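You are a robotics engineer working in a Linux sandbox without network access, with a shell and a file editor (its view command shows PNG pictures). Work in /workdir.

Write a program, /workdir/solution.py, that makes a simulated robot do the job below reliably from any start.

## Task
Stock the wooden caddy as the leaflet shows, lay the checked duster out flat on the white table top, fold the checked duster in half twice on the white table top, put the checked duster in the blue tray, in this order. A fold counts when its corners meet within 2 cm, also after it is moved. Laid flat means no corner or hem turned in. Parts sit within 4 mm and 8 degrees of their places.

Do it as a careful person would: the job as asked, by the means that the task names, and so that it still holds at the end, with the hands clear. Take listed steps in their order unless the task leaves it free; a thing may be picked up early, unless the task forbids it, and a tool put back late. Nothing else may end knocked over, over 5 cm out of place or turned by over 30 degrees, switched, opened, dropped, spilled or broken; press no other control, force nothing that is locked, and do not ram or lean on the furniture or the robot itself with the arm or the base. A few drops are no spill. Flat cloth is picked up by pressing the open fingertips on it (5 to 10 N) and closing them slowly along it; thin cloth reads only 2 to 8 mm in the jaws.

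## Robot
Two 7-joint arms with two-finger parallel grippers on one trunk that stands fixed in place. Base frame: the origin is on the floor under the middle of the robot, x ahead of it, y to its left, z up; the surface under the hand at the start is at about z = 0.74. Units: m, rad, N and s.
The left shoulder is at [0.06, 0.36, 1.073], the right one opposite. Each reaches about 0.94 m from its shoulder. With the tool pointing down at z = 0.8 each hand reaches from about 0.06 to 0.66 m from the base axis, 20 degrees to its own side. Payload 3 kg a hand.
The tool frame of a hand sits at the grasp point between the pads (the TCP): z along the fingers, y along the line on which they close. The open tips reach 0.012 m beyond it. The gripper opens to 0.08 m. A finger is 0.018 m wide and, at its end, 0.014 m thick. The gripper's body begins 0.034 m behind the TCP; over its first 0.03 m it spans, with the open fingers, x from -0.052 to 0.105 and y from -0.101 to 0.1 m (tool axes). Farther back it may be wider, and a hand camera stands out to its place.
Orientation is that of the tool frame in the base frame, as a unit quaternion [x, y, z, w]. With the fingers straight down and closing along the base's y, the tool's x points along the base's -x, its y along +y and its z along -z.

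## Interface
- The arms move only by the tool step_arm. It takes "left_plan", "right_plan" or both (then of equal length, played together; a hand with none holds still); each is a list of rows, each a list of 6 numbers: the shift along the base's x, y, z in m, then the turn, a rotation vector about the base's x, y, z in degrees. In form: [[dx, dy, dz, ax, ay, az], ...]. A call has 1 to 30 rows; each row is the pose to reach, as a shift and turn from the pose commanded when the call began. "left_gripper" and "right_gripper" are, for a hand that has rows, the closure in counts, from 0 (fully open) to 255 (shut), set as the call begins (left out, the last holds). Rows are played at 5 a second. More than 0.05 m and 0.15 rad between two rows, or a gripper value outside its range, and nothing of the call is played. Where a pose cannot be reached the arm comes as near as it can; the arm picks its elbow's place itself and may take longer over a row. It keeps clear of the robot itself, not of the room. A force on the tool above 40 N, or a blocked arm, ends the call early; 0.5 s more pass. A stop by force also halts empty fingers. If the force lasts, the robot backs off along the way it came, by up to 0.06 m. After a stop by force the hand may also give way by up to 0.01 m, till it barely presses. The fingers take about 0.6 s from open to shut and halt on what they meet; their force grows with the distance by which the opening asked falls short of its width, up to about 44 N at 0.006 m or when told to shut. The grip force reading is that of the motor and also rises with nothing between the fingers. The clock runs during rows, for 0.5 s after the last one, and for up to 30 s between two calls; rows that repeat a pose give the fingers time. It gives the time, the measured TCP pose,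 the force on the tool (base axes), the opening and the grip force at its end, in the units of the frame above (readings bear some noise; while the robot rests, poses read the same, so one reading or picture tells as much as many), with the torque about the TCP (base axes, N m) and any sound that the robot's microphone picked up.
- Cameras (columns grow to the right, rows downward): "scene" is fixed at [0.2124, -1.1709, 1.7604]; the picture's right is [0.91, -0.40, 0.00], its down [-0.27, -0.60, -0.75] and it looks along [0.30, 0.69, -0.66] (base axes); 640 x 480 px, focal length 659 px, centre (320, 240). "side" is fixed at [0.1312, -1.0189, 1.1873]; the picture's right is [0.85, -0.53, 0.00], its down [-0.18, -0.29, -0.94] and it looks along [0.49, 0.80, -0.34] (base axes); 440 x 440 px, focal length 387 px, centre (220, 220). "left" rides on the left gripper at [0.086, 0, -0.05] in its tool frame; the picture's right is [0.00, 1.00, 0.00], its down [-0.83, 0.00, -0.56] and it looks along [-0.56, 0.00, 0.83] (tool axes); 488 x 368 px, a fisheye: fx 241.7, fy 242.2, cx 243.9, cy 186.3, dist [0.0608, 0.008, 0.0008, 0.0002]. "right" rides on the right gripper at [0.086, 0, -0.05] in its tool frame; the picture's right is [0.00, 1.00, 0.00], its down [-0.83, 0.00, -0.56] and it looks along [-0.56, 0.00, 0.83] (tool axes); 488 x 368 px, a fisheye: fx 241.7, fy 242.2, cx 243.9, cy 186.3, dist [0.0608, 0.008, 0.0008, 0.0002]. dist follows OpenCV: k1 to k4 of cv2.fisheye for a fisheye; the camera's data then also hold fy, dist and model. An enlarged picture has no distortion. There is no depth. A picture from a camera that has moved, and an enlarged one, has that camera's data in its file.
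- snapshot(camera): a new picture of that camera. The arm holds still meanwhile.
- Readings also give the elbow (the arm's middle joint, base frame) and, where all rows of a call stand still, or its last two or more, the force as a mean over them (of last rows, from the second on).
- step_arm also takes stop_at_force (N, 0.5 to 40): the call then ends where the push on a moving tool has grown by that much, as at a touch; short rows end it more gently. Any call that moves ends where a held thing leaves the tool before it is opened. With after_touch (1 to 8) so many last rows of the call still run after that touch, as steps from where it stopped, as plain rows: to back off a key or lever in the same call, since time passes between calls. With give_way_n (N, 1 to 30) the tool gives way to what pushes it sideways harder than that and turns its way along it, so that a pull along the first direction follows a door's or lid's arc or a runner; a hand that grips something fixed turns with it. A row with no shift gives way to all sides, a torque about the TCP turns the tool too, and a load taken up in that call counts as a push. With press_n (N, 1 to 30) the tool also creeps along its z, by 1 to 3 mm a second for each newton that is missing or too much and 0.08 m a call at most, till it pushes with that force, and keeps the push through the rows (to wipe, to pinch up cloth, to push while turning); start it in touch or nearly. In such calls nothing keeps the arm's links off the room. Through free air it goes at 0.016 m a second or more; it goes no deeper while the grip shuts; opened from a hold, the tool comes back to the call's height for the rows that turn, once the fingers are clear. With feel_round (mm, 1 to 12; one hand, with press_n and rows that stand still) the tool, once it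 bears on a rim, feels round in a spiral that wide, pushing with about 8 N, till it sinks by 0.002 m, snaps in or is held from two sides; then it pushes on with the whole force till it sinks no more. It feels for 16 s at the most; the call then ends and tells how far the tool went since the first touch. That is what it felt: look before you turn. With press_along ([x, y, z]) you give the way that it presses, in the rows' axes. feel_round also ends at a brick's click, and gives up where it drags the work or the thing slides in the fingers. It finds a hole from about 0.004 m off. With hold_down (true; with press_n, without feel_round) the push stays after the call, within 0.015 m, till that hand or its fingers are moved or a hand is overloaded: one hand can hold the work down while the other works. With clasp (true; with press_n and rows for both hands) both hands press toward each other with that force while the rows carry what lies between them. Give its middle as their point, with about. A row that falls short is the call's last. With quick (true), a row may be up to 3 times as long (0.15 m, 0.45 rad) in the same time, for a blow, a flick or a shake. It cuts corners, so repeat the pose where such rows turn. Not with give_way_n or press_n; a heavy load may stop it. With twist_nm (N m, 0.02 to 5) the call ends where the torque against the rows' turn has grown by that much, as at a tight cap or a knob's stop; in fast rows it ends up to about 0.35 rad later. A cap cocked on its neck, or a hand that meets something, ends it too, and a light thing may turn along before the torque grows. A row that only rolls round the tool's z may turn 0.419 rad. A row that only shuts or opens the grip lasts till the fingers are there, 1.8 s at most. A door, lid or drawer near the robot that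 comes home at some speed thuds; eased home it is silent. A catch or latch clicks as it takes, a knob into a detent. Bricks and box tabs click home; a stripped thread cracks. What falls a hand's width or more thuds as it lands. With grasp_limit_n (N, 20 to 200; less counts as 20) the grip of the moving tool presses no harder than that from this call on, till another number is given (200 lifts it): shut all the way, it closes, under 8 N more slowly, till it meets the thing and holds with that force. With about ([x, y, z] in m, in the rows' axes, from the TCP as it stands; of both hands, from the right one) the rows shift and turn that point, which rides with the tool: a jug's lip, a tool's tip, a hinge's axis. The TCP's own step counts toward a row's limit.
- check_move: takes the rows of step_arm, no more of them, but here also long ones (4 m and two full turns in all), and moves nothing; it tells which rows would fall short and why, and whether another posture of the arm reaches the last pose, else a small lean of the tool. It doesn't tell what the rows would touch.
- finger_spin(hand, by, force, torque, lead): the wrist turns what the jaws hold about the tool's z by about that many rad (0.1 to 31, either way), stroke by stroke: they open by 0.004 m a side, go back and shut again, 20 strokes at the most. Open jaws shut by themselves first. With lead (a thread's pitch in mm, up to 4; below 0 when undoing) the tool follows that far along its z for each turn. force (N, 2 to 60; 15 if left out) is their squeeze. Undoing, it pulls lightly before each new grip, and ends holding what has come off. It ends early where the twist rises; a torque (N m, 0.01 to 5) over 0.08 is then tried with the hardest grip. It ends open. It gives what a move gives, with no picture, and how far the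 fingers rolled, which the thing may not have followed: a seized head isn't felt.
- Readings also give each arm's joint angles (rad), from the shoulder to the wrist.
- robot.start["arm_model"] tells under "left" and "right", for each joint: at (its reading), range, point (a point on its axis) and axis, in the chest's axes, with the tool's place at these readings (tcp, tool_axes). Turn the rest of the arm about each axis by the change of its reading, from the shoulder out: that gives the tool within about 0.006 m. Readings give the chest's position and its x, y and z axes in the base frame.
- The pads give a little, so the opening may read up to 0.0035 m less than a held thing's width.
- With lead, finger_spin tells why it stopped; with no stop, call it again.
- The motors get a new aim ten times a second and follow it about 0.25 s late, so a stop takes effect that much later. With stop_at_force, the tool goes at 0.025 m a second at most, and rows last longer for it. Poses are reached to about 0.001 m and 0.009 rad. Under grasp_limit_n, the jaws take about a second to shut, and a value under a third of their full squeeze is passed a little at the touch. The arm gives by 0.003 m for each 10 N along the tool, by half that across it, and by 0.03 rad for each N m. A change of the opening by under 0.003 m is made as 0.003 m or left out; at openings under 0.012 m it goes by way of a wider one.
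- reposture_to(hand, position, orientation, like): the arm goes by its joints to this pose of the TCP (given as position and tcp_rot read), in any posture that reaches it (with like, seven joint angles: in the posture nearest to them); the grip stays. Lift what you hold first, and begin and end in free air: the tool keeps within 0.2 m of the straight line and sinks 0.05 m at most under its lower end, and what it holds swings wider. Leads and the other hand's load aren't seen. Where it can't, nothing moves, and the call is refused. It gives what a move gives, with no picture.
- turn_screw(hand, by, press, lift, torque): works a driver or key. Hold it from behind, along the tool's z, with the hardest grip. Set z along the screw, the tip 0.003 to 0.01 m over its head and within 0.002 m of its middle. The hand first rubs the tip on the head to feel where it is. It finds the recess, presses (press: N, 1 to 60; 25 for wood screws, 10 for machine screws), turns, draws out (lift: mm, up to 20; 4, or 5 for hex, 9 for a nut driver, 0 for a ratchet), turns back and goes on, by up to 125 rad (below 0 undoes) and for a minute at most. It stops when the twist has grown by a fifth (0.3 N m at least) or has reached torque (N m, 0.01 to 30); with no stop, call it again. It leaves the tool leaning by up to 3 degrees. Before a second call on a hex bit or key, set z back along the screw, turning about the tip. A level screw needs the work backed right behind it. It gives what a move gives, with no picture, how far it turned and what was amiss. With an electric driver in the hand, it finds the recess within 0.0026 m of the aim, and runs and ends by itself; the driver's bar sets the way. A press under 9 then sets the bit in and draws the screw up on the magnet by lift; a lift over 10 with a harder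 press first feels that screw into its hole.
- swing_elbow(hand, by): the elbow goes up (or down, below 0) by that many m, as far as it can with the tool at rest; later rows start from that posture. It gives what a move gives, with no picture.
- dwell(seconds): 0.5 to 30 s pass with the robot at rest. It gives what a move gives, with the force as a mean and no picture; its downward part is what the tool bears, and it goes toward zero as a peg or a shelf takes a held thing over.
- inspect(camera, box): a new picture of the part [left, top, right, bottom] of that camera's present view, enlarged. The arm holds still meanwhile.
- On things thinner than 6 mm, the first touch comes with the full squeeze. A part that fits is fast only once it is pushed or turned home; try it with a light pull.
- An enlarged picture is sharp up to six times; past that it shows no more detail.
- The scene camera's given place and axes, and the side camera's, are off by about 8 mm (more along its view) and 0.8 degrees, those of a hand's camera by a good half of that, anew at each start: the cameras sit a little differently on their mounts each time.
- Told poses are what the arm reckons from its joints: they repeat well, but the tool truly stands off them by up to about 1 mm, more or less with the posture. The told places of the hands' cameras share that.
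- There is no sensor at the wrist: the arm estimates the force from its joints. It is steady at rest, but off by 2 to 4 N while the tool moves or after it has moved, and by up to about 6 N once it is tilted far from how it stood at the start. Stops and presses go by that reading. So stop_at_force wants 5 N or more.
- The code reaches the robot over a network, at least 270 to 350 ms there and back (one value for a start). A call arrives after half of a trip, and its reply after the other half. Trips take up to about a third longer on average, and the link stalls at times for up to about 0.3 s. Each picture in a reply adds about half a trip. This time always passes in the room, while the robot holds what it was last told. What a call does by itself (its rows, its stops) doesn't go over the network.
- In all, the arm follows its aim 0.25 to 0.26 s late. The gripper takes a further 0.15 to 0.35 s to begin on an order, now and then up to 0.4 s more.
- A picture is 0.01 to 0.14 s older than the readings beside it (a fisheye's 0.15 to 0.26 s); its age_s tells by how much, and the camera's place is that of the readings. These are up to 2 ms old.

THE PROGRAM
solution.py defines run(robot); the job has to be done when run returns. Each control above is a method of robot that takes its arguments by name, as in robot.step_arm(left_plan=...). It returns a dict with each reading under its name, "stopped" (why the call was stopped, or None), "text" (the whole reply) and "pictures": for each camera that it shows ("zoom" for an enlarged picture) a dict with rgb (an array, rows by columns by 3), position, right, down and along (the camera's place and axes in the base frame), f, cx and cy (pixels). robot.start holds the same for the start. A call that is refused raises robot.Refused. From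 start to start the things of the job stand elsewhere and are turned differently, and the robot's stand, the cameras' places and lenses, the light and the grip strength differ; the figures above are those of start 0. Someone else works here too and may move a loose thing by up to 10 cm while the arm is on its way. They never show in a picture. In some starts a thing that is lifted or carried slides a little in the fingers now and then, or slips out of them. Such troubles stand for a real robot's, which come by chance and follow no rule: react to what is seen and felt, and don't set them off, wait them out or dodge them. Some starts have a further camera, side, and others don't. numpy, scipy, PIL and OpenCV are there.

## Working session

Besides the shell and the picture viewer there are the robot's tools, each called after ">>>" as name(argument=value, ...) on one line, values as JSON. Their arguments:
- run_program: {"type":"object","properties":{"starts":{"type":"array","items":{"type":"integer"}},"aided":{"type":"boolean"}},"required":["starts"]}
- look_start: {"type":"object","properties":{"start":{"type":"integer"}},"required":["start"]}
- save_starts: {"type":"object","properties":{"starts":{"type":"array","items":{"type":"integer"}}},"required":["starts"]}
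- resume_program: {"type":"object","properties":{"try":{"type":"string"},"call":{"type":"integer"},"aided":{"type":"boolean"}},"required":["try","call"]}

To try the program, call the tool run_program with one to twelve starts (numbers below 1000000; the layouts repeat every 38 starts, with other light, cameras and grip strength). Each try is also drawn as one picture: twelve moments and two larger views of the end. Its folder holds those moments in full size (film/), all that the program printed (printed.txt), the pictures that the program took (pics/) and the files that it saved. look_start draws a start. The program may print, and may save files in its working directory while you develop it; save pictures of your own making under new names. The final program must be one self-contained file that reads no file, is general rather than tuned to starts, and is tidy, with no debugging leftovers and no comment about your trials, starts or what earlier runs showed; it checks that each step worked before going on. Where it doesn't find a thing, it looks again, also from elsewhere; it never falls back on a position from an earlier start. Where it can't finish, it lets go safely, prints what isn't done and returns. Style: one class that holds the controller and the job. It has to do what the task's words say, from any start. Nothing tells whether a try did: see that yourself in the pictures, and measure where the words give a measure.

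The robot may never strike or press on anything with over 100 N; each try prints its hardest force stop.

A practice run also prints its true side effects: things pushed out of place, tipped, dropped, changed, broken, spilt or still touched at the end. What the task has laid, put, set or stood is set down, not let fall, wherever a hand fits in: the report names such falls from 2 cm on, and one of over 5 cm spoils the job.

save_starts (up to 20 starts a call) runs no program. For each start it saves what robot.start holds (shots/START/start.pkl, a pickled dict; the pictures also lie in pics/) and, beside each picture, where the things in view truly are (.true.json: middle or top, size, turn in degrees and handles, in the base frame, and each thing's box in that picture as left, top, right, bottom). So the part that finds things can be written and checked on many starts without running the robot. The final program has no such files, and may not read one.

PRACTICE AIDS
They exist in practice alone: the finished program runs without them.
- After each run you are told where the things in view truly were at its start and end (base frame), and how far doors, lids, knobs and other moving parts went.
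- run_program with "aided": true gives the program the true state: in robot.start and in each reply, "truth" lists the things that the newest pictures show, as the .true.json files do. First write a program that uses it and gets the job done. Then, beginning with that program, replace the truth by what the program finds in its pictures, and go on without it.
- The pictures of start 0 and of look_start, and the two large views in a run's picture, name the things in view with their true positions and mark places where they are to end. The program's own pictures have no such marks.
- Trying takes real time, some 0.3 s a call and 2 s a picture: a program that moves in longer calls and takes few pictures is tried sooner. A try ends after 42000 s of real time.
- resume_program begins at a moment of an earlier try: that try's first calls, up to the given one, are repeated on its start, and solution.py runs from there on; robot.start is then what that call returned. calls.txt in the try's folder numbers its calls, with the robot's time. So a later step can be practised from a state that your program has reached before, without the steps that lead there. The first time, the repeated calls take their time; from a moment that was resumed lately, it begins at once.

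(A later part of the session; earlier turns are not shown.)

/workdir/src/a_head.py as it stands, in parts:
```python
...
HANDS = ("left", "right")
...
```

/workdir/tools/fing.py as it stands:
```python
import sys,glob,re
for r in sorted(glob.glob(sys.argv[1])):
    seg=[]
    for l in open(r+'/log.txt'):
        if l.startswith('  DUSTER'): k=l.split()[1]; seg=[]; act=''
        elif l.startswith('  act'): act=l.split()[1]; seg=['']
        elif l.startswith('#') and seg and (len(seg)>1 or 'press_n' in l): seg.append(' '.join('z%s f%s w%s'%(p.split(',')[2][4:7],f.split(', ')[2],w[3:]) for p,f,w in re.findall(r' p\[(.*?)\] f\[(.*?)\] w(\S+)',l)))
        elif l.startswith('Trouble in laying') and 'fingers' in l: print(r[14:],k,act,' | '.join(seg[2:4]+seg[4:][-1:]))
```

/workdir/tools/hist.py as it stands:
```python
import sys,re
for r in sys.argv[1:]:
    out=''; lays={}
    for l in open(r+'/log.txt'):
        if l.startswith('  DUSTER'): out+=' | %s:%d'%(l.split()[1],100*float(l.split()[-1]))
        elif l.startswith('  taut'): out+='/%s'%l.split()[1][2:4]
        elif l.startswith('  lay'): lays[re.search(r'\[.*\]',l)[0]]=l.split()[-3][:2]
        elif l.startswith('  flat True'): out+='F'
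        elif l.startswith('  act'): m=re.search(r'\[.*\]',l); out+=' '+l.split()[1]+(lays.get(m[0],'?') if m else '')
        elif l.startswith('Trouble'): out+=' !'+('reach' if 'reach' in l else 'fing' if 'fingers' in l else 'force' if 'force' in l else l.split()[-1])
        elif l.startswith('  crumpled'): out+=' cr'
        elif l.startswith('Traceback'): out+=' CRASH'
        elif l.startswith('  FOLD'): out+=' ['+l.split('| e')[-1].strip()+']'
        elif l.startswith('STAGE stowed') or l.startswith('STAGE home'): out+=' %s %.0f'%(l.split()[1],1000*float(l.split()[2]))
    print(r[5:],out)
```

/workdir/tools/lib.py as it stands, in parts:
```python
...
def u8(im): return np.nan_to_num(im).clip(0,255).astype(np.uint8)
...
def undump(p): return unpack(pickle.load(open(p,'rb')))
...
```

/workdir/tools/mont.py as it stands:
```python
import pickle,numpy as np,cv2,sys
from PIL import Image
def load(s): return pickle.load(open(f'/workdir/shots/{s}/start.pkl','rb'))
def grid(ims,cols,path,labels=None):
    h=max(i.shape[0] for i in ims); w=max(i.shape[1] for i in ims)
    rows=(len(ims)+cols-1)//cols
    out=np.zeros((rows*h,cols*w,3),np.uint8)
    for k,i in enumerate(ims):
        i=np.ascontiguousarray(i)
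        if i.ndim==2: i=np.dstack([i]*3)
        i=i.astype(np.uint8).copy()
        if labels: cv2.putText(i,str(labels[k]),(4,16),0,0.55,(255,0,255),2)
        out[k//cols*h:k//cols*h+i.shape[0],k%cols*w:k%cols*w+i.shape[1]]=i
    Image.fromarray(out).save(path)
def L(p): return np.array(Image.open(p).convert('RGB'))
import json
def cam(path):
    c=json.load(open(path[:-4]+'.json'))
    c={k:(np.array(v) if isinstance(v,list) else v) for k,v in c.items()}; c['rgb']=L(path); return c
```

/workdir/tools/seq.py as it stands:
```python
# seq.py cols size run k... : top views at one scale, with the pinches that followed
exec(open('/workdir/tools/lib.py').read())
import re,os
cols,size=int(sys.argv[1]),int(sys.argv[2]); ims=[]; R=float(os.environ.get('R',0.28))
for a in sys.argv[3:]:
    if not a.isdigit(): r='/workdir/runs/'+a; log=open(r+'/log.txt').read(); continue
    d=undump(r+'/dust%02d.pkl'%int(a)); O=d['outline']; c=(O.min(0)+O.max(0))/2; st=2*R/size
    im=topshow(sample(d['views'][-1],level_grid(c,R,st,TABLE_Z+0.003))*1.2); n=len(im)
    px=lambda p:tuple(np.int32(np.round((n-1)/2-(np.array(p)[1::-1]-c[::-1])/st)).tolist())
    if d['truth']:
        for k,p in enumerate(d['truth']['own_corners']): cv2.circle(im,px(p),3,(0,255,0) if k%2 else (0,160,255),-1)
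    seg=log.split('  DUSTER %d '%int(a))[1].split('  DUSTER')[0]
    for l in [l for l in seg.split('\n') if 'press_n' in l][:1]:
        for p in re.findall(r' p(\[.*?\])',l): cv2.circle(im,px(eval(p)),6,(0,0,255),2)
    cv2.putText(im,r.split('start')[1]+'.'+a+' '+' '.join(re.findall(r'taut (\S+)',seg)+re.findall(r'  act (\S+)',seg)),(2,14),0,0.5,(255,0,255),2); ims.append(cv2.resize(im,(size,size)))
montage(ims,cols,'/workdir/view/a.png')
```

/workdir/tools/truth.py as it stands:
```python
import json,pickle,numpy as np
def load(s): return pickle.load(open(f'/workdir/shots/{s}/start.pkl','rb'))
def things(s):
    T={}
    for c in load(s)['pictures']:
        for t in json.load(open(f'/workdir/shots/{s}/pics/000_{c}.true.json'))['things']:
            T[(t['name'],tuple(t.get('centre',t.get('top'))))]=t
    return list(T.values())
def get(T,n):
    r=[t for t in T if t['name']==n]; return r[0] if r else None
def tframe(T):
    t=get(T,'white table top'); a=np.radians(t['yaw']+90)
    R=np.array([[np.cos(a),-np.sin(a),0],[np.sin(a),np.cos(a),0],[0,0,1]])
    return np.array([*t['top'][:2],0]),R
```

>>> run_program(starts=[37,38,39,40,42,43,44,45,47,69], aided=true)

```text
start 37: the program ran to its end; ended at 1125 s after 470 calls; force stops 1, the hardest at 40 N; side effects: none; picture: runs/081_start37/film.png
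truly, at the start (base frame, m): wooden caddy middle [0.785, 0.135, 0.78], turned -91.0 degrees; white sleeving spool middle [0.503, 0.089, 0.762], turned -7.0 degrees; red sleeving spool middle [0.611, 0.519, 0.762], turned -142.0 degrees; yellow sleeving spool middle [0.586, 0.089, 0.762], turned -106.0 degrees; green sleeving spool middle [0.768, 0.453, 0.762], turned -103.0 degrees; blue terminal pot middle [0.661, 0.102, 0.764], turned 102.0 degrees; red terminal pot middle [0.534, 0.349, 0.764], turned -58.0 degrees; yellow terminal pot middle [0.72, 0.357, 0.764], turned 21.0 degrees; amber tape roll middle [0.516, 0.441, 0.749], turned 140.0 degrees; amber tape roll middle [0.52, 0.197, 0.749], turned 21.0 degrees; amber tape roll middle [0.638, 0.357, 0.749], turned -83.0 degrees; checked duster middle [0.714, -0.112, 0.77], its own corners [[0.595, -0.061, 0.746], [0.703, -0.108, 0.741], [0.808, -0.11, 0.741], [0.67, -0.132, 0.819]], 15% lying open; white table top top [0.781, -0.125, 0.74], turned -90.0 degrees; tray top [0.633, -0.541, 0.744], turned -66.0 degrees; caddy leaflet middle [0.989, 0.278, 0.873], turned -84.0 degrees
truly, at the end (base frame, m): wooden caddy middle [0.788, 0.132, 0.78], turned -92.0 degrees; white sleeving spool middle [0.827, 0.224, 0.78], turned -36.0 degrees; red sleeving spool middle [0.825, 0.16, 0.78], turned 88.0 degrees; yellow sleeving spool middle [0.823, 0.1, 0.78], turned 163.0 degrees; green sleeving spool middle [0.82, 0.038, 0.78], turned -114.0 degrees; blue terminal pot middle [0.763, 0.226, 0.77], turned 113.0 degrees; red terminal pot middle [0.761, 0.17, 0.77], turned 2.0 degrees; yellow terminal pot middle [0.759, 0.113, 0.77], turned -89.0 degrees; amber tape roll middle [0.752, 0.044, 0.805], turned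 110.0 degrees; amber tape roll middle [0.753, 0.044, 0.767], turned 11.0 degrees; amber tape roll middle [0.753, 0.043, 0.786], turned -92.0 degrees; checked duster middle [0.519, -0.231, 0.731], its own corners [[0.435, -0.076, 0.662], [0.635, -0.07, 0.741], [0.665, -0.434, 0.747], [0.43, -0.432, 0.669]], 71% lying open; white table top top [0.781, -0.125, 0.74], turned -90.0 degrees; tray top [0.63, -0.665, 0.744], turned -90.0 degrees; blue tray middle [0.63, -0.665, 0.757], turned -90.0 degrees

start 38: the program ran to its end; ended at 1457 s after 675 calls; force stops 0; side effects: none; picture: runs/081_start38/film.png
truly, at the start (base frame, m): wooden caddy middle [0.66, 0.216, 0.78], turned -86.0 degrees; white sleeving spool middle [0.523, 0.24, 0.762], turned -17.0 degrees; red sleeving spool middle [0.424, 0.304, 0.762], turned -158.0 degrees; yellow sleeving spool middle [0.492, 0.041, 0.762], turned -63.0 degrees; green sleeving spool middle [0.713, 0.41, 0.762], turned 6.0 degrees; blue terminal pot middle [0.446, 0.237, 0.764], turned -117.0 degrees; red terminal pot middle [0.526, 0.165, 0.764], turned -179.0 degrees; yellow terminal pot middle [0.65, 0.507, 0.764], turned 78.0 degrees; amber tape roll middle [0.53, 0.38, 0.749], turned -110.0 degrees; amber tape roll middle [0.468, 0.496, 0.749], turned 65.0 degrees; amber tape roll middle [0.574, 0.499, 0.749], turned 162.0 degrees; checked duster middle [0.627, -0.164, 0.765], its own corners [[0.549, -0.064, 0.743], [0.617, -0.151, 0.741], [0.72, -0.239, 0.741], [0.623, -0.098, 0.775]], 17% lying open; white table top top [0.723, -0.097, 0.74], turned -88.0 degrees; tray top [0.619, -0.489, 0.744], turned -104.0 degrees; caddy leaflet middle [0.916, 0.292, 0.873], turned -89.0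 degrees; blue tray middle [0.619, -0.489, 0.757], turned -104.0 degrees
truly, at the end (base frame, m): wooden caddy middle [0.675, 0.216, 0.78], turned -80.0 degrees; white sleeving spool middle [0.693, 0.313, 0.78], turned -2.0 degrees; red sleeving spool middle [0.704, 0.252, 0.78], turned -151.0 degrees; yellow sleeving spool middle [0.714, 0.192, 0.78], turned -97.0 degrees; green sleeving spool middle [0.726, 0.132, 0.78], turned -17.0 degrees; blue terminal pot middle [0.631, 0.302, 0.77], turned -97.0 degrees; red terminal pot middle [0.641, 0.248, 0.77], turned 111.0 degrees; yellow terminal pot middle [0.65, 0.193, 0.77], turned 37.0 degrees; amber tape roll middle [0.659, 0.125, 0.767], turned -120.0 degrees; amber tape roll middle [0.66, 0.123, 0.786], turned 18.0 degrees; amber tape roll middle [0.66, 0.123, 0.805], turned 48.0 degrees; checked duster middle [0.54, -0.093, 0.744], its own corners [[0.459, 0.002, 0.741], [0.453, -0.003, 0.745], [0.439, -0.023, 0.744], [0.46, -0.003, 0.743]], 27% lying open; white table top top [0.723, -0.097, 0.74], turned -88.0 degrees; tray top [0.595, -0.641, 0.744], turned -88.0 degrees

start 39: the program ran to its end; ended at 1945 s after 863 calls; force stops 1, the hardest at 40 N; side effects: none; picture: runs/081_start39/film.png
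truly, at the start (base frame, m): wooden caddy middle [0.748, 0.236, 0.78], turned 76.0 degrees; white sleeving spool middle [0.554, 0.506, 0.762], turned 127.0 degrees; red sleeving spool middle [0.744, 0.442, 0.762], turned -60.0 degrees; yellow sleeving spool middle [0.618, 0.288, 0.762], turned -131.0 degrees; green sleeving spool middle [0.652, 0.484, 0.762], turned 44.0 degrees; blue terminal pot middle [0.59, 0.214, 0.764], turned 10.0 degrees; red terminal pot middle [0.598, 0.036, 0.764], turned -86.0 degrees; yellow terminal pot middle [0.877, 0.49, 0.764], turned 155.0 degrees; amber tape roll middle [0.519, 0.108, 0.749], turned -40.0 degrees; amber tape roll middle [0.583, 0.406, 0.749], turned 106.0 degrees; amber tape roll middle [0.875, 0.399, 0.749], turned 94.0 degrees; checked duster middle [0.687, -0.141, 0.766], its own corners [[0.574, -0.076, 0.741], [0.688, -0.132, 0.741], [0.79, -0.191, 0.741], [0.66, -0.113, 0.805]], 17% lying open; white table top top [0.73, -0.124, 0.74], turned -100.0 degrees; tray top [0.639, -0.534, 0.744], turned -87.0 degrees; blue tray middle [0.639, -0.534, 0.757], turned -87.0 degrees
truly, at the end (base frame, m): wooden caddy middle [0.751, 0.237, 0.78], turned 76.0 degrees; white sleeving spool middle [0.695, 0.155, 0.78], turned 87.0 degrees; red sleeving spool middle [0.71, 0.215, 0.78], turned -69.0 degrees; yellow sleeving spool middle [0.724, 0.274, 0.78], turned -110.0 degrees; green sleeving spool middle [0.739, 0.334, 0.78], turned 4.0 degrees; blue terminal pot middle [0.756, 0.139, 0.77], turned -80.0 degrees; red terminal pot middle [0.769, 0.195, 0.77], turned -136.0 degrees; yellow terminal pot middle [0.783, 0.249, 0.77], turned -174.0 degrees; amber tape roll middle [0.804, 0.315, 0.767], turned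 -10.0 degrees; amber tape roll middle [0.803, 0.314, 0.786], turned 86.0 degrees; amber tape roll middle [0.803, 0.314, 0.805], turned 84.0 degrees; checked duster middle [0.622, -0.087, 0.742], its own corners [[0.508, -0.234, 0.742], [0.541, 0.075, 0.743], [0.541, 0.077, 0.741], [0.51, -0.237, 0.741]], 50% lying open; white table top top [0.73, -0.124, 0.74], turned -100.0 degrees; tray top [0.492, -0.632, 0.744], turned -100.0 degrees

start 40: the program ran to its end; ended at 1128 s after 508 calls; force stops 0; side effects: none; picture: runs/081_start40/film.png
truly, at the start (base frame, m): wooden caddy middle [0.654, 0.505, 0.78], turned -78.0 degrees; white sleeving spool middle [0.438, 0.516, 0.762], turned -82.0 degrees; red sleeving spool middle [0.506, 0.689, 0.762], turned -5.0 degrees; yellow sleeving spool middle [0.484, 0.337, 0.762], turned 147.0 degrees; green sleeving spool middle [0.64, 0.674, 0.762], turned -92.0 degrees; blue terminal pot middle [0.64, 0.25, 0.764], turned -131.0 degrees; red terminal pot middle [0.447, 0.443, 0.764], turned -82.0 degrees; yellow terminal pot middle [0.745, 0.616, 0.764], turned -55.0 degrees; amber tape roll middle [0.373, 0.582, 0.749], turned -9.0 degrees; amber tape roll middle [0.5, 0.611, 0.749], turned 97.0 degrees; amber tape roll middle [0.526, 0.471, 0.749], turned 26.0 degrees; checked duster middle [0.682, 0.139, 0.765], its own corners [[0.567, 0.217, 0.741], [0.648, 0.151, 0.741], [0.817, 0.047, 0.743], [0.631, 0.052, 0.741]], 21% lying open; white table top top [0.785, 0.116, 0.74], turned -78.0 degrees; tray top [0.754, -0.284, 0.744], turned -69.0 degrees
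truly, at the end (base frame, m): wooden caddy middle [0.658, 0.504, 0.78], turned -84.0 degrees; white sleeving spool middle [0.682, 0.599, 0.78], turned -87.0 degrees; red sleeving spool middle [0.689, 0.538, 0.78], turned -140.0 degrees; yellow sleeving spool middle [0.696, 0.477, 0.78], turned 163.0 degrees; green sleeving spool middle [0.703, 0.416, 0.78], turned -117.0 degrees; blue terminal pot middle [0.62, 0.592, 0.77], turned 109.0 degrees; red terminal pot middle [0.626, 0.538, 0.77], turned -83.0 degrees; yellow terminal pot middle [0.631, 0.481, 0.77], turned 14.0 degrees; amber tape roll middle [0.636, 0.412, 0.805], turned -39.0 degrees; amber tape roll middle [0.636, 0.413, 0.786], turned 77.0 degrees; amber tape roll middle [0.636, 0.413, 0.767], turned 16.0 degrees; checked duster middle [0.627, -0.14, 0.75], its own corners [[0.536, -0.056, 0.751], [0.544, -0.061, 0.745], [0.526, -0.07, 0.749], [0.536, -0.056, 0.748]], 25% lying open; white table top top [0.785, 0.116, 0.74], turned -78.0 degrees; tray top [0.644, -0.134, 0.744], turned -78.0 degrees; blue tray middle [0.644, -0.134, 0.757], turned -78.0 degrees

start 42: the program ran to its end; ended at 1228 s after 570 calls; force stops 0; side effects: none; picture: runs/081_start42/film.png
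truly, at the start (base frame, m): wooden caddy middle [0.71, 0.28, 0.78], turned -77.0 degrees; white sleeving spool middle [0.646, 0.46, 0.762], turned -78.0 degrees; red sleeving spool middle [0.581, 0.238, 0.762], turned 105.0 degrees; yellow sleeving spool middle [0.466, 0.167, 0.762], turned -119.0 degrees; green sleeving spool middle [0.636, 0.05, 0.762], turned 36.0 degrees; blue terminal pot middle [0.454, 0.331, 0.764], turned -94.0 degrees; red terminal pot middle [0.431, 0.261, 0.764], turned -105.0 degrees; yellow terminal pot middle [0.672, 0.54, 0.764], turned 45.0 degrees; amber tape roll middle [0.461, 0.46, 0.749], turned 32.0 degrees; amber tape roll middle [0.54, 0.341, 0.749], turned -106.0 degrees; amber tape roll middle [0.499, 0.553, 0.749], turned 45.0 degrees; checked duster middle [0.678, -0.125, 0.765], its own corners [[0.548, -0.074, 0.741], [0.634, -0.126, 0.741], [0.799, -0.21, 0.741], [0.631, -0.151, 0.779]], 19% lying open; white table top top [0.77, -0.078, 0.74], turned -88.0 degrees; tray top [0.744, -0.513, 0.744], turned -90.0 degrees
truly, at the end (base frame, m): wooden caddy middle [0.713, 0.278, 0.78], turned -80.0 degrees; white sleeving spool middle [0.734, 0.374, 0.78], turned -92.0 degrees; red sleeving spool middle [0.743, 0.313, 0.78], turned 112.0 degrees; yellow sleeving spool middle [0.753, 0.254, 0.78], turned -142.0 degrees; green sleeving spool middle [0.763, 0.193, 0.78], turned 53.0 degrees; blue terminal pot middle [0.671, 0.364, 0.77], turned -93.0 degrees; red terminal pot middle [0.68, 0.309, 0.77], turned -135.0 degrees; yellow terminal pot middle [0.688, 0.254, 0.77], turned -65.0 degrees; amber tape roll middle [0.696, 0.185, 0.786], turned 2.0 degrees; amber tape roll middle [0.696, 0.186, 0.767], turned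 -116.0 degrees; amber tape roll middle [0.698, 0.185, 0.805], turned 5.0 degrees; checked duster middle [0.623, -0.119, 0.743], its own corners [[0.782, 0.067, 0.745], [0.817, -0.236, 0.741], [0.497, -0.316, 0.741], [0.403, -0.016, 0.741]], 87% lying open; white table top top [0.77, -0.078, 0.74], turned -88.0 degrees; tray top [0.64, -0.623, 0.744], turned -88.0 degrees

start 43: the program ran to its end; ended at 1612 s after 787 calls; force stops 0; side effects: none; picture: runs/081_start43/film.png
truly, at the start (base frame, m): wooden caddy middle [0.595, 0.379, 0.78], turned -82.0 degrees; white sleeving spool middle [0.334, 0.58, 0.762], turned -145.0 degrees; red sleeving spool middle [0.449, 0.473, 0.762], turned 17.0 degrees; yellow sleeving spool middle [0.45, 0.156, 0.762], turned 157.0 degrees; green sleeving spool middle [0.614, 0.159, 0.762], turned -115.0 degrees; blue terminal pot middle [0.708, 0.396, 0.764], turned 133.0 degrees; red terminal pot middle [0.387, 0.356, 0.764], turned -95.0 degrees; yellow terminal pot middle [0.577, 0.635, 0.764], turned -25.0 degrees; amber tape roll middle [0.343, 0.494, 0.749], turned 33.0 degrees; amber tape roll middle [0.439, 0.281, 0.749], turned -18.0 degrees; amber tape roll middle [0.466, 0.561, 0.749], turned -126.0 degrees; checked duster middle [0.554, -0.072, 0.763], its own corners [[0.478, 0.021, 0.748], [0.55, -0.04, 0.741], [0.649, -0.096, 0.741], [0.51, -0.114, 0.748]], 18% lying open; white table top top [0.704, -0.002, 0.74], turned -83.0 degrees; tray top [0.678, -0.403, 0.744], turned -59.0 degrees; caddy leaflet middle [0.858, 0.432, 0.873], turned -81.0 degrees; blue tray middle [0.678, -0.403, 0.757], turned -59.0 degrees
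truly, at the end (base frame, m): wooden caddy middle [0.597, 0.378, 0.78], turned -81.0 degrees; white sleeving spool middle [0.619, 0.476, 0.78], turned -165.0 degrees; red sleeving spool middle [0.628, 0.415, 0.78], turned 9.0 degrees; yellow sleeving spool middle [0.638, 0.352, 0.78], turned 128.0 degrees; green sleeving spool middle [0.646, 0.292, 0.78], turned -114.0 degrees; blue terminal pot middle [0.556, 0.466, 0.77], turned 125.0 degrees; red terminal pot middle [0.563, 0.411, 0.77], turned -155.0 degrees; yellow terminal pot middle [0.571, 0.355, 0.77], turned -146.0 degrees; amber tape roll middle [0.578, 0.286, 0.805], turned -116.0 degrees; amber tape roll middle [0.579, 0.286, 0.767], turned -7.0 degrees; amber tape roll middle [0.579, 0.286, 0.786], turned -136.0 degrees; checked duster middle [0.5, 0.021, 0.745], its own corners [[0.47, -0.103, 0.742], [0.434, -0.073, 0.745], [0.436, -0.085, 0.742], [0.424, -0.079, 0.741]], 27% lying open; white table top top [0.704, -0.002, 0.74], turned -83.0 degrees; tray top [0.631, -0.555, 0.744], turned -83.0 degrees; blue tray middle [0.631, -0.555, 0.757], turned -83.0 degrees

start 44: the program ran to its end; ended at 1356 s after 631 calls; force stops 0; side effects: none; picture: runs/081_start44/film.png
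truly, at the start (base frame, m): wooden caddy middle [0.797, 0.242, 0.78], turned -114.0 degrees; white sleeving spool middle [0.643, 0.431, 0.762], turned 37.0 degrees; red sleeving spool middle [0.745, 0.463, 0.762], turned 94.0 degrees; yellow sleeving spool middle [0.65, 0.328, 0.762], turned 153.0 degrees; green sleeving spool middle [0.518, 0.115, 0.762], turned -50.0 degrees; blue terminal pot middle [0.597, 0.028, 0.764], turned -111.0 degrees; red terminal pot middle [0.58, 0.345, 0.764], turned 80.0 degrees; yellow terminal pot middle [0.594, 0.519, 0.764], turned 92.0 degrees; amber tape roll middle [0.663, 0.513, 0.749], turned -104.0 degrees; amber tape roll middle [0.523, 0.451, 0.749], turned 89.0 degrees; amber tape roll middle [0.869, 0.447, 0.749], turned -120.0 degrees; checked duster middle [0.609, -0.221, 0.764], its own corners [[0.525, -0.134, 0.748], [0.611, -0.207, 0.741], [0.711, -0.264, 0.741], [0.538, -0.256, 0.741]], 19% lying open; white table top top [0.724, -0.159, 0.74], turned -101.0 degrees; tray top [0.527, -0.472, 0.744], turned -91.0 degrees; blue tray middle [0.527, -0.472, 0.757], turned -91.0 degrees
truly, at the end (base frame, m): wooden caddy middle [0.798, 0.242, 0.78], turned -111.0 degrees; white sleeving spool middle [0.865, 0.315, 0.78], turned 8.0 degrees; red sleeving spool middle [0.842, 0.257, 0.78], turned -33.0 degrees; yellow sleeving spool middle [0.82, 0.201, 0.78], turned 96.0 degrees; green sleeving spool middle [0.797, 0.142, 0.78], turned -56.0 degrees; blue terminal pot middle [0.805, 0.338, 0.77], turned -170.0 degrees; red terminal pot middle [0.786, 0.287, 0.77], turned 160.0 degrees; yellow terminal pot middle [0.765, 0.234, 0.77], turned -28.0 degrees; amber tape roll middle [0.735, 0.17, 0.786], turned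 -144.0 degrees; amber tape roll middle [0.735, 0.172, 0.767], turned 59.0 degrees; amber tape roll middle [0.735, 0.169, 0.805], turned -140.0 degrees; checked duster middle [0.559, -0.024, 0.745], its own corners [[0.519, 0.109, 0.744], [0.484, 0.071, 0.741], [0.497, 0.069, 0.75], [0.459, 0.043, 0.741]], 30% lying open; white table top top [0.724, -0.159, 0.74], turned -101.0 degrees; tray top [0.472, -0.66, 0.744], turned -101.0 degrees

start 45: the program ran to its end; ended at 1040 s after 496 calls; force stops 0; side effects: none; picture: runs/081_start45/film.png
truly, at the start (base frame, m): wooden caddy middle [0.658, 0.233, 0.78], turned -88.0 degrees; white sleeving spool middle [0.446, 0.36, 0.762], turned -26.0 degrees; red sleeving spool middle [0.519, 0.507, 0.762], turned -55.0 degrees; yellow sleeving spool middle [0.618, 0.416, 0.762], turned -67.0 degrees; green sleeving spool middle [0.533, 0.19, 0.762], turned -51.0 degrees; blue terminal pot middle [0.461, -0.034, 0.764], turned -15.0 degrees; red terminal pot middle [0.422, 0.135, 0.764], turned 44.0 degrees; yellow terminal pot middle [0.766, 0.27, 0.764], turned 89.0 degrees; amber tape roll middle [0.43, 0.451, 0.749], turned -128.0 degrees; amber tape roll middle [0.43, 0.243, 0.749], turned -121.0 degrees; amber tape roll middle [0.622, 0.499, 0.749], turned 105.0 degrees; checked duster middle [0.657, -0.17, 0.767], its own corners [[0.571, -0.063, 0.747], [0.622, -0.144, 0.741], [0.764, -0.259, 0.741], [0.597, -0.243, 0.741]], 19% lying open; white table top top [0.709, -0.137, 0.74], turned -92.0 degrees; tray top [0.552, -0.502, 0.744], turned -106.0 degrees; blue tray middle [0.552, -0.502, 0.757], turned -106.0 degrees
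truly, at the end (base frame, m): wooden caddy middle [0.659, 0.231, 0.78], turned -88.0 degrees; white sleeving spool middle [0.691, 0.326, 0.78], turned -25.0 degrees; red sleeving spool middle [0.693, 0.263, 0.78], turned 166.0 degrees; yellow sleeving spool middle [0.696, 0.203, 0.78], turned -136.0 degrees; green sleeving spool middle [0.697, 0.14, 0.78], turned -61.0 degrees; blue terminal pot middle [0.628, 0.323, 0.77], turned 26.0 degrees; red terminal pot middle [0.63, 0.267, 0.77], turned -26.0 degrees; yellow terminal pot middle [0.632, 0.212, 0.77], turned 149.0 degrees; amber tape roll middle [0.63, 0.142, 0.786], turned -148.0 degrees; amber tape roll middle [0.63, 0.143, 0.767], turned -121.0 degrees; amber tape roll middle [0.631, 0.141, 0.805], turned 65.0 degrees; checked duster middle [0.563, -0.136, 0.744], its own corners [[0.47, -0.043, 0.741], [0.514, -0.03, 0.743], [0.514, -0.028, 0.741], [0.488, -0.036, 0.743]], 28% lying open; white table top top [0.709, -0.137, 0.74], turned -92.0 degrees; tray top [0.546, -0.672, 0.744], turned -92.0 degrees

start 47: the program ran to its end; ended at 1053 s after 499 calls; force stops 0; side effects: none; picture: runs/081_start47/film.png
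truly, at the start (base frame, m): wooden caddy middle [0.754, 0.421, 0.78], turned -100.0 degrees; white sleeving spool middle [0.493, 0.24, 0.762], turned 59.0 degrees; red sleeving spool middle [0.796, 0.601, 0.762], turned -95.0 degrees; yellow sleeving spool middle [0.563, 0.366, 0.762], turned -11.0 degrees; green sleeving spool middle [0.821, 0.662, 0.762], turned 83.0 degrees; blue terminal pot middle [0.582, 0.149, 0.764], turned -54.0 degrees; red terminal pot middle [0.607, 0.231, 0.764], turned -29.0 degrees; yellow terminal pot middle [0.646, 0.518, 0.764], turned -71.0 degrees; amber tape roll middle [0.547, 0.493, 0.749], turned 128.0 degrees; amber tape roll middle [0.7, 0.629, 0.749], turned 83.0 degrees; amber tape roll middle [0.559, 0.646, 0.749], turned 144.0 degrees; checked duster middle [0.671, -0.024, 0.767], its own corners [[0.57, 0.008, 0.741], [0.669, -0.025, 0.741], [0.791, -0.048, 0.741], [0.625, -0.054, 0.761]], 16% lying open; white table top top [0.734, 0.011, 0.74], turned -100.0 degrees; tray top [0.637, -0.398, 0.744], turned -128.0 degrees; blue tray middle [0.637, -0.398, 0.757], turned -128.0 degrees
truly, at the end (base frame, m): wooden caddy middle [0.753, 0.415, 0.78], turned -100.0 degrees; white sleeving spool middle [0.804, 0.499, 0.78], turned 88.0 degrees; red sleeving spool middle [0.793, 0.438, 0.78], turned -106.0 degrees; yellow sleeving spool middle [0.782, 0.379, 0.78], turned -12.0 degrees; green sleeving spool middle [0.772, 0.318, 0.78], turned -128.0 degrees; blue terminal pot middle [0.743, 0.512, 0.77], turned -23.0 degrees; red terminal pot middle [0.732, 0.456, 0.77], turned -18.0 degrees; yellow terminal pot middle [0.723, 0.401, 0.77], turned 159.0 degrees; amber tape roll middle [0.706, 0.332, 0.767],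 turned 119.0 degrees; amber tape roll middle [0.705, 0.332, 0.805], turned 43.0 degrees; amber tape roll middle [0.706, 0.332, 0.786], turned 94.0 degrees; checked duster middle [0.53, 0.075, 0.747], its own corners [[0.409, 0.07, 0.741], [0.413, 0.063, 0.742], [0.516, 0.214, 0.742], [0.497, 0.205, 0.742]], 29% lying open; white table top top [0.734, 0.011, 0.74], turned -100.0 degrees; tray top [0.495, -0.496, 0.744], turned -100.0 degrees; blue tray middle [0.495, -0.496, 0.757], turned -100.0 degrees

start 69: the program ran to its end; ended at 1019 s after 426 calls; force stops 0; side effects: none; picture: runs/081_start69/film.png
truly, at the start (base frame, m): wooden caddy middle [0.656, 0.221, 0.78], turned -89.0 degrees; white sleeving spool middle [0.529, 0.233, 0.762], turned 47.0 degrees; red sleeving spool middle [0.466, 0.352, 0.762], turned 154.0 degrees; yellow sleeving spool middle [0.58, -0.039, 0.762], turned -110.0 degrees; green sleeving spool middle [0.426, 0.237, 0.762], turned -36.0 degrees; blue terminal pot middle [0.612, 0.44, 0.764], turned -14.0 degrees; red terminal pot middle [0.386, 0.163, 0.764], turned 37.0 degrees; yellow terminal pot middle [0.466, 0.528, 0.764], turned -24.0 degrees; amber tape roll middle [0.541, 0.494, 0.749], turned -8.0 degrees; amber tape roll middle [0.689, 0.467, 0.749], turned 96.0 degrees; amber tape roll middle [0.777, 0.474, 0.749], turned 157.0 degrees; checked duster middle [0.552, -0.142, 0.773], its own corners [[0.427, -0.084, 0.741], [0.53, -0.147, 0.741], [0.635, -0.197, 0.741], [0.543, -0.17, 0.741]], 14% lying open; white table top top [0.656, -0.132, 0.74], turned -95.0 degrees; tray top [0.491, -0.487, 0.744], turned -104.0 degrees
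truly, at the end (base frame, m): wooden caddy middle [0.656, 0.219, 0.78], turned -88.0 degrees; white sleeving spool middle [0.689, 0.313, 0.78], turned 59.0 degrees; red sleeving spool middle [0.69, 0.25, 0.78], turned 145.0 degrees; yellow sleeving spool middle [0.693, 0.187, 0.78], turned -89.0 degrees; green sleeving spool middle [0.694, 0.126, 0.78], turned -45.0 degrees; blue terminal pot middle [0.625, 0.31, 0.77], turned -123.0 degrees; red terminal pot middle [0.628, 0.254, 0.77], turned 58.0 degrees; yellow terminal pot middle [0.629, 0.198, 0.77], turned -143.0 degrees; amber tape roll middle [0.628, 0.129, 0.767], turned -37.0 degrees; amber tape roll middle [0.627, 0.129, 0.786], turned -14.0 degrees; amber tape roll middle [0.626, 0.128, 0.805], turned 127.0 degrees; checked duster middle [0.634, -0.156, 0.744], its own corners [[0.387, -0.094, 0.743], [0.516, -0.375, 0.741], [0.844, -0.23, 0.746], [0.678, -0.04, 0.768]], 82% lying open; white table top top [0.656, -0.132, 0.74], turned -95.0 degrees; tray top [0.457, -0.656, 0.744], turned -95.0 degrees; caddy leaflet middle [0.905, 0.186, 0.873], turned -91.0 degrees
```

```bash
cd /workdir; python3 tools/hist.py runs/081_*
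```

```text
081_start37  !fing | 1:15 tr | 2:31 H0.8in/42 | 3:39 tr | 4:36 H1.1in !fing | 5:36 H1.1in/45 | 6:50 H0.8in !fing | 7:51 H0.6in/33 | 8:56 H0.9in/45 | 9:54 H0.7on/32 | 10:41 H1.2in/45 | 11:56 H1.5on/21 | 12:74 H0.5in/46 | 13:52 H1.5on/17 | 14:87 W2.3ou/26 CRASH
081_start38  | 1:17 tr | 2:32 H0.9in/43 | 3:57 H2.0in/21 | 4:80 W2.3ou/27 | 5:73 sl | 6:90 W2.8ou/25 | 7:87 sl | 8:100F | 9:97 | 10:97 | 11:96 [0,8 -1,6 max 322] | 12:51 | 13:51 | 14:50 | 15:50 | 16:50 | 17:50 | 18:50 | 19:50 | 20:47 | 21:48 | 22:48 | 23:48 | 24:49 | 25:49 [3,-4 18,-19 max 32] | 26:27 CRASH
081_start39  | 1:17 tr | 2:28 H0.9in !fing | 3:28 H0.7in/36 | 4:38 H0.5in/38 | 5:45 H1.0in/36 | 6:52 H0.9in !fing | 7:51 H0.6in/19 | 8:57 H2.3on/25 | 9:81 W2.0ou/24 | 10:85 sl | 11:99F | 12:96 | 13:93 | 14:94 [0,0 -1,-2 max 317] | 15:51 | 16:51 | 17:51 | 18:50 | 19:50 | 20:49 | 21:49 | 22:51 | 23:50 | 24:50 | 25:50 | 26:50 | 27:50 | 28:49 | 29:50 | 30:51 | 31:51 | 32:50 | 33:50 | 34:50 | 35:50 | 36:50 | 37:50 CRASH
081_start40  | 1:21 tr | 2:30 H1.0in/47 | 3:47 H0.9in/34 | 4:88 W3.1ou/34 | 5:82 sl | 6:100F [-1,-5 -3,-5 max 319] | 7:51 | 8:51 | 9:51 | 10:51 | 11:51 | 12:50 | 13:50 | 14:50 | 15:51 | 16:50 [-9,11 9,5 max 27] | 17:27 | 18:27 | 19:25 CRASH
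081_start42  !fing | 1:19 H1.0in/34 | 2:36 H0.9in/29 | 3:53 H0.9in !fing | 4:50 H0.7in/33 | 5:52 H1.5on/21 | 6:98F | 7:95 | 8:94 | 9:91 | 10:89 | 11:89 | 12:90 | 13:87 | 14:89 | 15:87 | 16:90 | 17:91 | 18:90 | 19:88 | 20:87 CRASH
081_start43  | 1:18 tr | 2:41 H1.7in !fing | 3:39 H1.3in/17 | 4:55 H3.0in !fing | 5:56 H2.7in !fing | 6:55 H1.9in !fing | 7:56 H0.8in !fing | 8:55 H0.6in/35 | 9:85 W3.1ou/35 | 10:82 sl | 11:98F [0,-2 0,-2 max 319] | 12:51 | 13:51 | 14:50 | 15:50 | 16:51 | 17:50 | 18:50 | 19:50 | 20:47 | 21:48 | 22:49 | 23:49 | 24:48 | 25:48 | 26:50 | 27:49 | 28:50 | 29:51 | 30:50 | 31:50 | 32:49 [24,34 -9,-7 max 51] | 33:27 CRASH
081_start44  | 1:19 tr | 2:32 H0.9in !fing | 3:32 H0.8in/26 | 4:56 H2.8in !one | 5:56 H2.5in/24 | 6:64 H2.5in/27 | 7:87 W3.1ou/34 | 8:79 sl | 9:100F | 10:96 | 11:92 | 12:92 | 13:89 | 14:87 | 15:86 | 16:84 [22,3 0,6 max 321] | 17:48 | 18:48 | 19:49 | 20:48 | 21:49 | 22:48 | 23:49 | 24:50 | 25:49 [32,-32 -23,44 max 89] | 26:30 CRASH
081_start45  | 1:19 tr | 2:30 H0.7in/36 | 3:46 H2.9in/34 | 4:65 H2.4in/31 | 5:90 W3.1ou/35 | 6:80 sl | 7:100F [0,5 1,4 max 322] | 8:51 | 9:51 | 10:51 | 11:50 | 12:51 | 13:51 | 14:50 | 15:51 | 16:50 | 17:50 [37,-14 20,-8 max 46] | 18:28 CRASH
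081_start47  !fing | 1:16 tr | 2:19 H0.7in/22 | 3:38 H2.1in !fing | 4:39 H2.0in/32 | 5:71 W3.1ou/34 | 6:76 sl | 7:100F [1,-4 0,-2 max 318] | 8:51 | 9:51 | 10:50 | 11:50 | 12:50 | 13:49 | 14:50 | 15:49 | 16:49 [-5,-6 -13,12 max 182] | 17:28 CRASH
081_start69  | 1:14 tr | 2:37 H0.8in/46 | 3:56 H1.6on/19 | 4:92 W2.3ou/32 | 5:67 tr !fing | 6:66 tr | 7:43 H0.9in !fing | 8:33 H0.8on !way | 9:33 tr | 10:31 H0.8in/35 | 11:24 H0.9on !fing | 12:24 H0.9on/26 | 13:41 H2.0on/16 | 14:68 H2.1on/16 CRASH
```

```bash
cd /workdir && cat > tools/ridge.py <<'E'
import sys,glob,re,numpy as np
for r in sorted(glob.glob(sys.argv[1])):
    out=''
    for l in open(r+'/log.txt'):
        if l.startswith('  RIDGE'):
            w=l.split(); g=lambda t:np.array([eval(x) for x in l.split('| %s '%t)[1].split()[:2]]); d=g('p')-g('s')
            if sys.argv[2] in w[2]+w[4]: out+=' | %s%s%s %d,%d %d,%d %s'%(w[4][1:],w[5],'x4'*(w[2]=='T4'),*d.ravel(),w[-1])
    if out: print(r[14:],out[:int(sys.argv[3])])
E
python3 tools/ridge.py 'runs/081_*' T 400; grep -h "RIDGE.*T4" runs/081_*/log.txt | cut -c28-150; for s in 38 39 44; do grep -h "RIDGE" runs/081_start$s/log.txt | head -3| cut -c18-90; done
```

```text
38  | 80p8 2,-11 3,-11 w4,4 | 80p20 10,-14 9,-13 w13,3 | 80p12x4 8,-12 6,-10 w5,4 | 48p12 8,-1 7,-3 w3,2 | 80p20 6,-2 9,-1 w4,3 | 72p12 8,-2 6,-2 w4,3 | 80p4 9,-14 9,-17 w5,3
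39  | 80p8 1,-2 2,0 w7,5 | 80p20 1,-2 0,-2 w7,6 | 80p12x4 1,-3 0,-2 w6,6 | 48p12 0,9 0,9 w7,4 | 80p20 0,2 1,3 w7,4 | 72p12 1,-4 1,-2 w7,4 | 80p4 -2,-2 -1,-1 w7,6
40  | 80p8 2,2 3,4 w4,7 | 80p20 9,6 10,6 w4,4 | 80p12x4 9,4 9,5 w4,4 | 48p12 7,17 6,17 w4,3 | 80p20 5,10 5,8 w4,12 | 72p12 4,4 2,4 w4,4 | 80p4 4,4 2,2 w4,12
43  | 80p8 4,11 4,10 w4,5 | 80p20 4,1 -2,-3 w12,5 | 80p12x4 5,-1 -4,-5 w12,12 | 48p12 1,0 3,-1 w3,4 | 80p20 -2,2 -2,1 w5,4 | 72p12 -2,-1 -7,-2 w9,5 | 80p4 9,4 -8,-6 w10,5
44  | 80p8 4,1 15,-11 w4,4 | 80p20 22,-8 5,2 w4,4 | 80p12x4 20,-13 5,1 w4,5 | 48p12 16,-21 8,-13 w3,3 | 80p20 21,-20 -4,3 w3,5 | 72p12 28,-20 3,2 w3,3 | 80p4 4,-7 -16,5 w3,4
45  | 80p8 14,-10 26,-17 w4,3 | 80p20 0,0 -5,4 w6,3 | 80p12x4 1,2 -2,2 w4,3 | 48p12 -1,3 -2,5 w5,2 | 80p20 1,-9 -1,-7 w7,4 | 72p12 10,-6 12,-5 w4,3 | 80p4 12,-20 10,-17 w4,4
47  | 80p8 -1,2 -2,1 w4,4 | 80p20 -6,5 -16,14 w3,4 | 80p12x4 3,-4 2,1 w4,4 | 48p12 4,-4 8,-4 w3,2 | 80p20 3,-12 5,-8 w5,4 | 72p12 5,-4 -11,9 w3,3 | 80p4 6,-13 13,-5 w3,4
 | s 7,-6 -6,-6 | c 7,-2 -8,-3 | c 7,-2 -8,-2 | c 7,-2 -8,-2 | p 15,-18 0,-16 w5,4
 | s -1,6 0,8 | c -1,7 0,8 | c -1,6 0,8 | c 0,6 0,8 | p 0,3 0,6 w6,6
 | s -7,0 2,0 | c -5,-3 1,-2 | c -6,-2 1,-2 | c -5,-1 3,-1 | p 2,4 11,5 w4,4
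 | s 0,11 -4,6 | c 0,9 -7,4 | c 0,11 -6,3 | c 3,11 -6,3 | p 5,10 -8,1 w12,12
2 | s 5,-19 -4,11 | c 9,-21 -1,11 | c 15,-24 0,11 | c 22,-33 0,8 | p 25,-32 1,12 w4,5
 | s 1,2 -10,1 | c 1,3 -11,2 | c 0,2 -11,2 | c 1,2 -12,1 | p 2,4 -12,3 w4,3
 | s 0,-4 -7,5 | c -1,-2 -7,6 | c 0,-3 -5,4 | c 0,-4 -4,3 | p 3,-8 -5,6 w4,4
D s48 p8 | s 3,13 -3,9 | p 0,10 -3,10 w3,2
D s48 p8 | s 2,10 -4,10 | p 0,12 -5,12 w3,3
D s48 p8 | s 1,12 -3,11 | p 23,22 -3,22 w3,3
D s48 p8 | s 16,4 10,3 | p 9,0 5,2 w3,3
D s48 p8 | s 19,-1 14,0 | p 12,-1 11,0 w3,2
D s48 p8 | s 17,-2 14,-1 | p 8,-4 13,-3 w3,3
D s48 p8 | s 2,-5 6,0 | p 2,-8 7,-3 w3,3
D s48 p8 | s 3,-9 5,-2 | p -13,-14 5,-8 w3,3
D s48 p8 | s 4,-7 6,-1 | p 30,4 9,10 w3,4
```

```bash
cd /workdir && ls runs/081_start38/pics | tail -2; cat > tools/t4.py <<'E'
exec(open('/workdir/tools/lib.py').read())
ims=[]
for s in sys.argv[1:]:
    r='/workdir/runs/081_start'+s; Z=sorted(glob.glob(r+'/pics/*zoom*.png')); n=0
    for l in open(r+'/log.txt'):
        if l.startswith('#') and ' insp ' in l: n+=1
        if l.startswith('  RIDGE') and 'T4' in l: k=int(l.split()[1]); break
    ims+=[cv2.resize(L(f),(250,250)) for f in Z[n-4:n]]
    d=undump(r+'/ridge%02d.pkl'%k); ims+=[cv2.resize(u8(d['views'][h]['whole'][:,60:428]),(250,250)) for h in HANDS]
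montage(ims,6,'/workdir/view/a.png')
E
python3 tools/t4.py 38 40 39 47
```

```text
737_zoom.json
737_zoom.png
```

View /workdir/view/a.png

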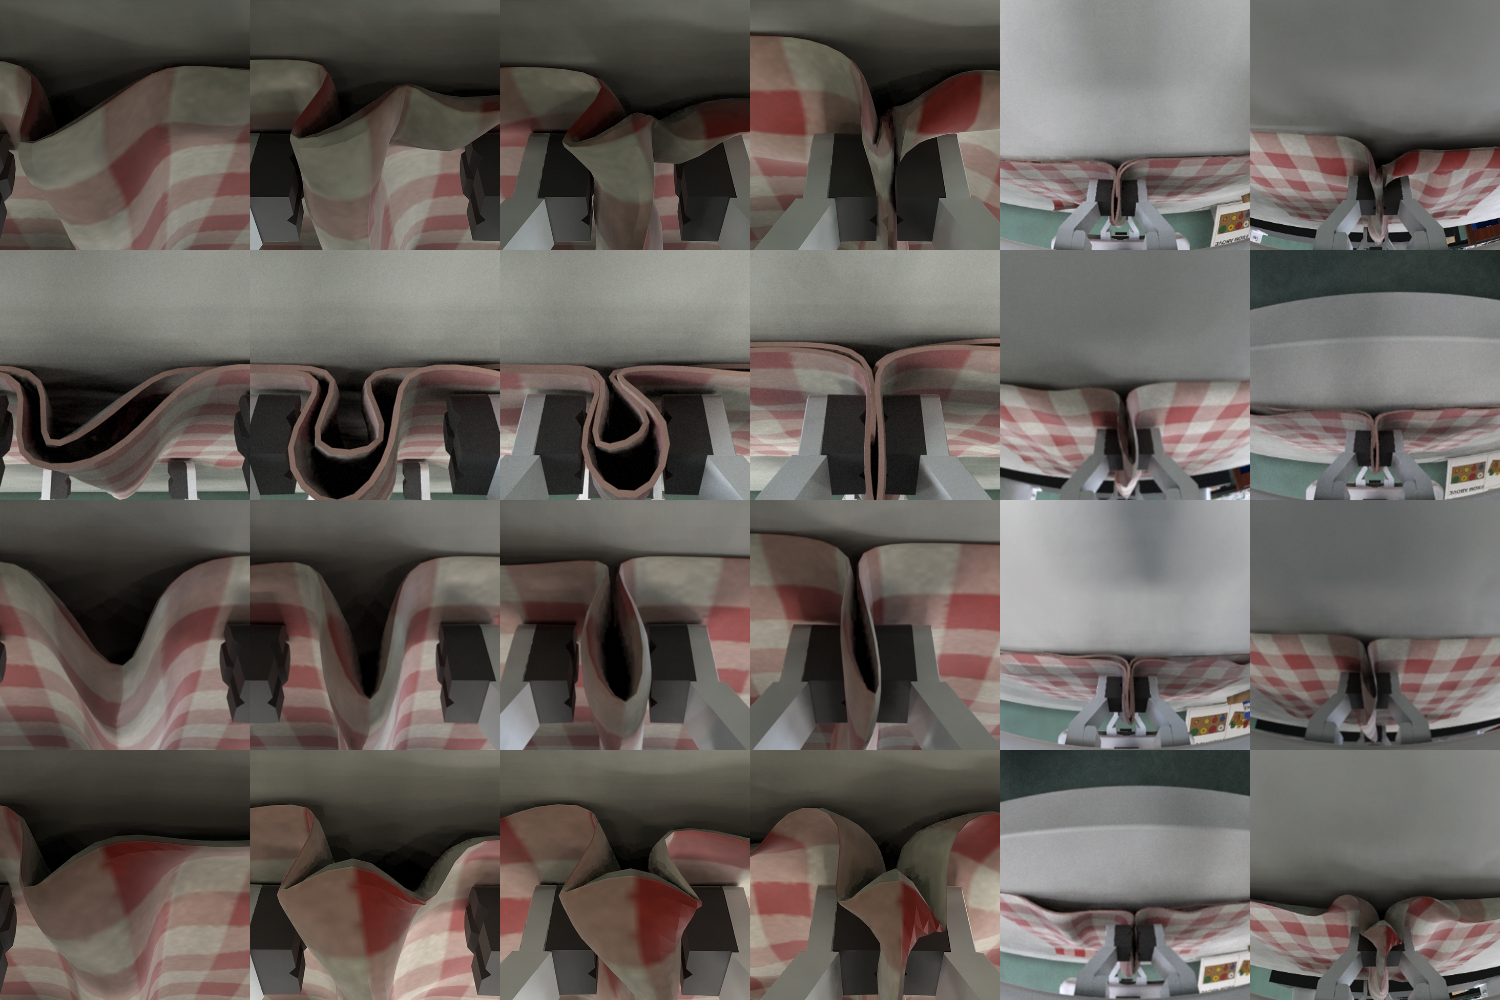

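```bash
cd /workdir && python3 tools/seq.py 6 250 081_start37 3 6 7 8 9 12 081_start43 2 4 5 081_start69 5 8 081_start39 11; grep -h -A1 "FOLD s48.*max" runs/08[01]_*/log.txt | grep DUSTER | awk '{printf "%s ", $(NF-1)}'; echo; python3 tools/fing.py 'runs/081_start43'; grep "Trouble in lay" runs/081_start44/log.txt | cut -c1-200
```

```text
43 2 H1.7 z59 f8.1 w063 z549 f8.5 w | z652 f-0.4 w056 z601 f0.4 w
43 4 H3.0 z54 f7.9 w024 z546 f7.9 w | z588 f-1.0 w024 z581 f0.3 w
43 5 H2.7 z538 f6.8 w027 z559 f7.2 w | z599 f-0.4 w027 z605 f0.1 w
43 6 H1.9 z538 f7.1 w051 z553 f8.4 w | z589 f0.3 w024 z612 f0.5 w
43 7 H0.8 z537 f8.7 w027 z583 f8.5 w | z581 f-0.8 w026 z625 f1.4 w
Trouble in laying the duster out: it is not in the fingers
Trouble in laying the duster out: stopped in row 3 (left hand): the held thing left the tool; the commanded pose is now the measured one
```

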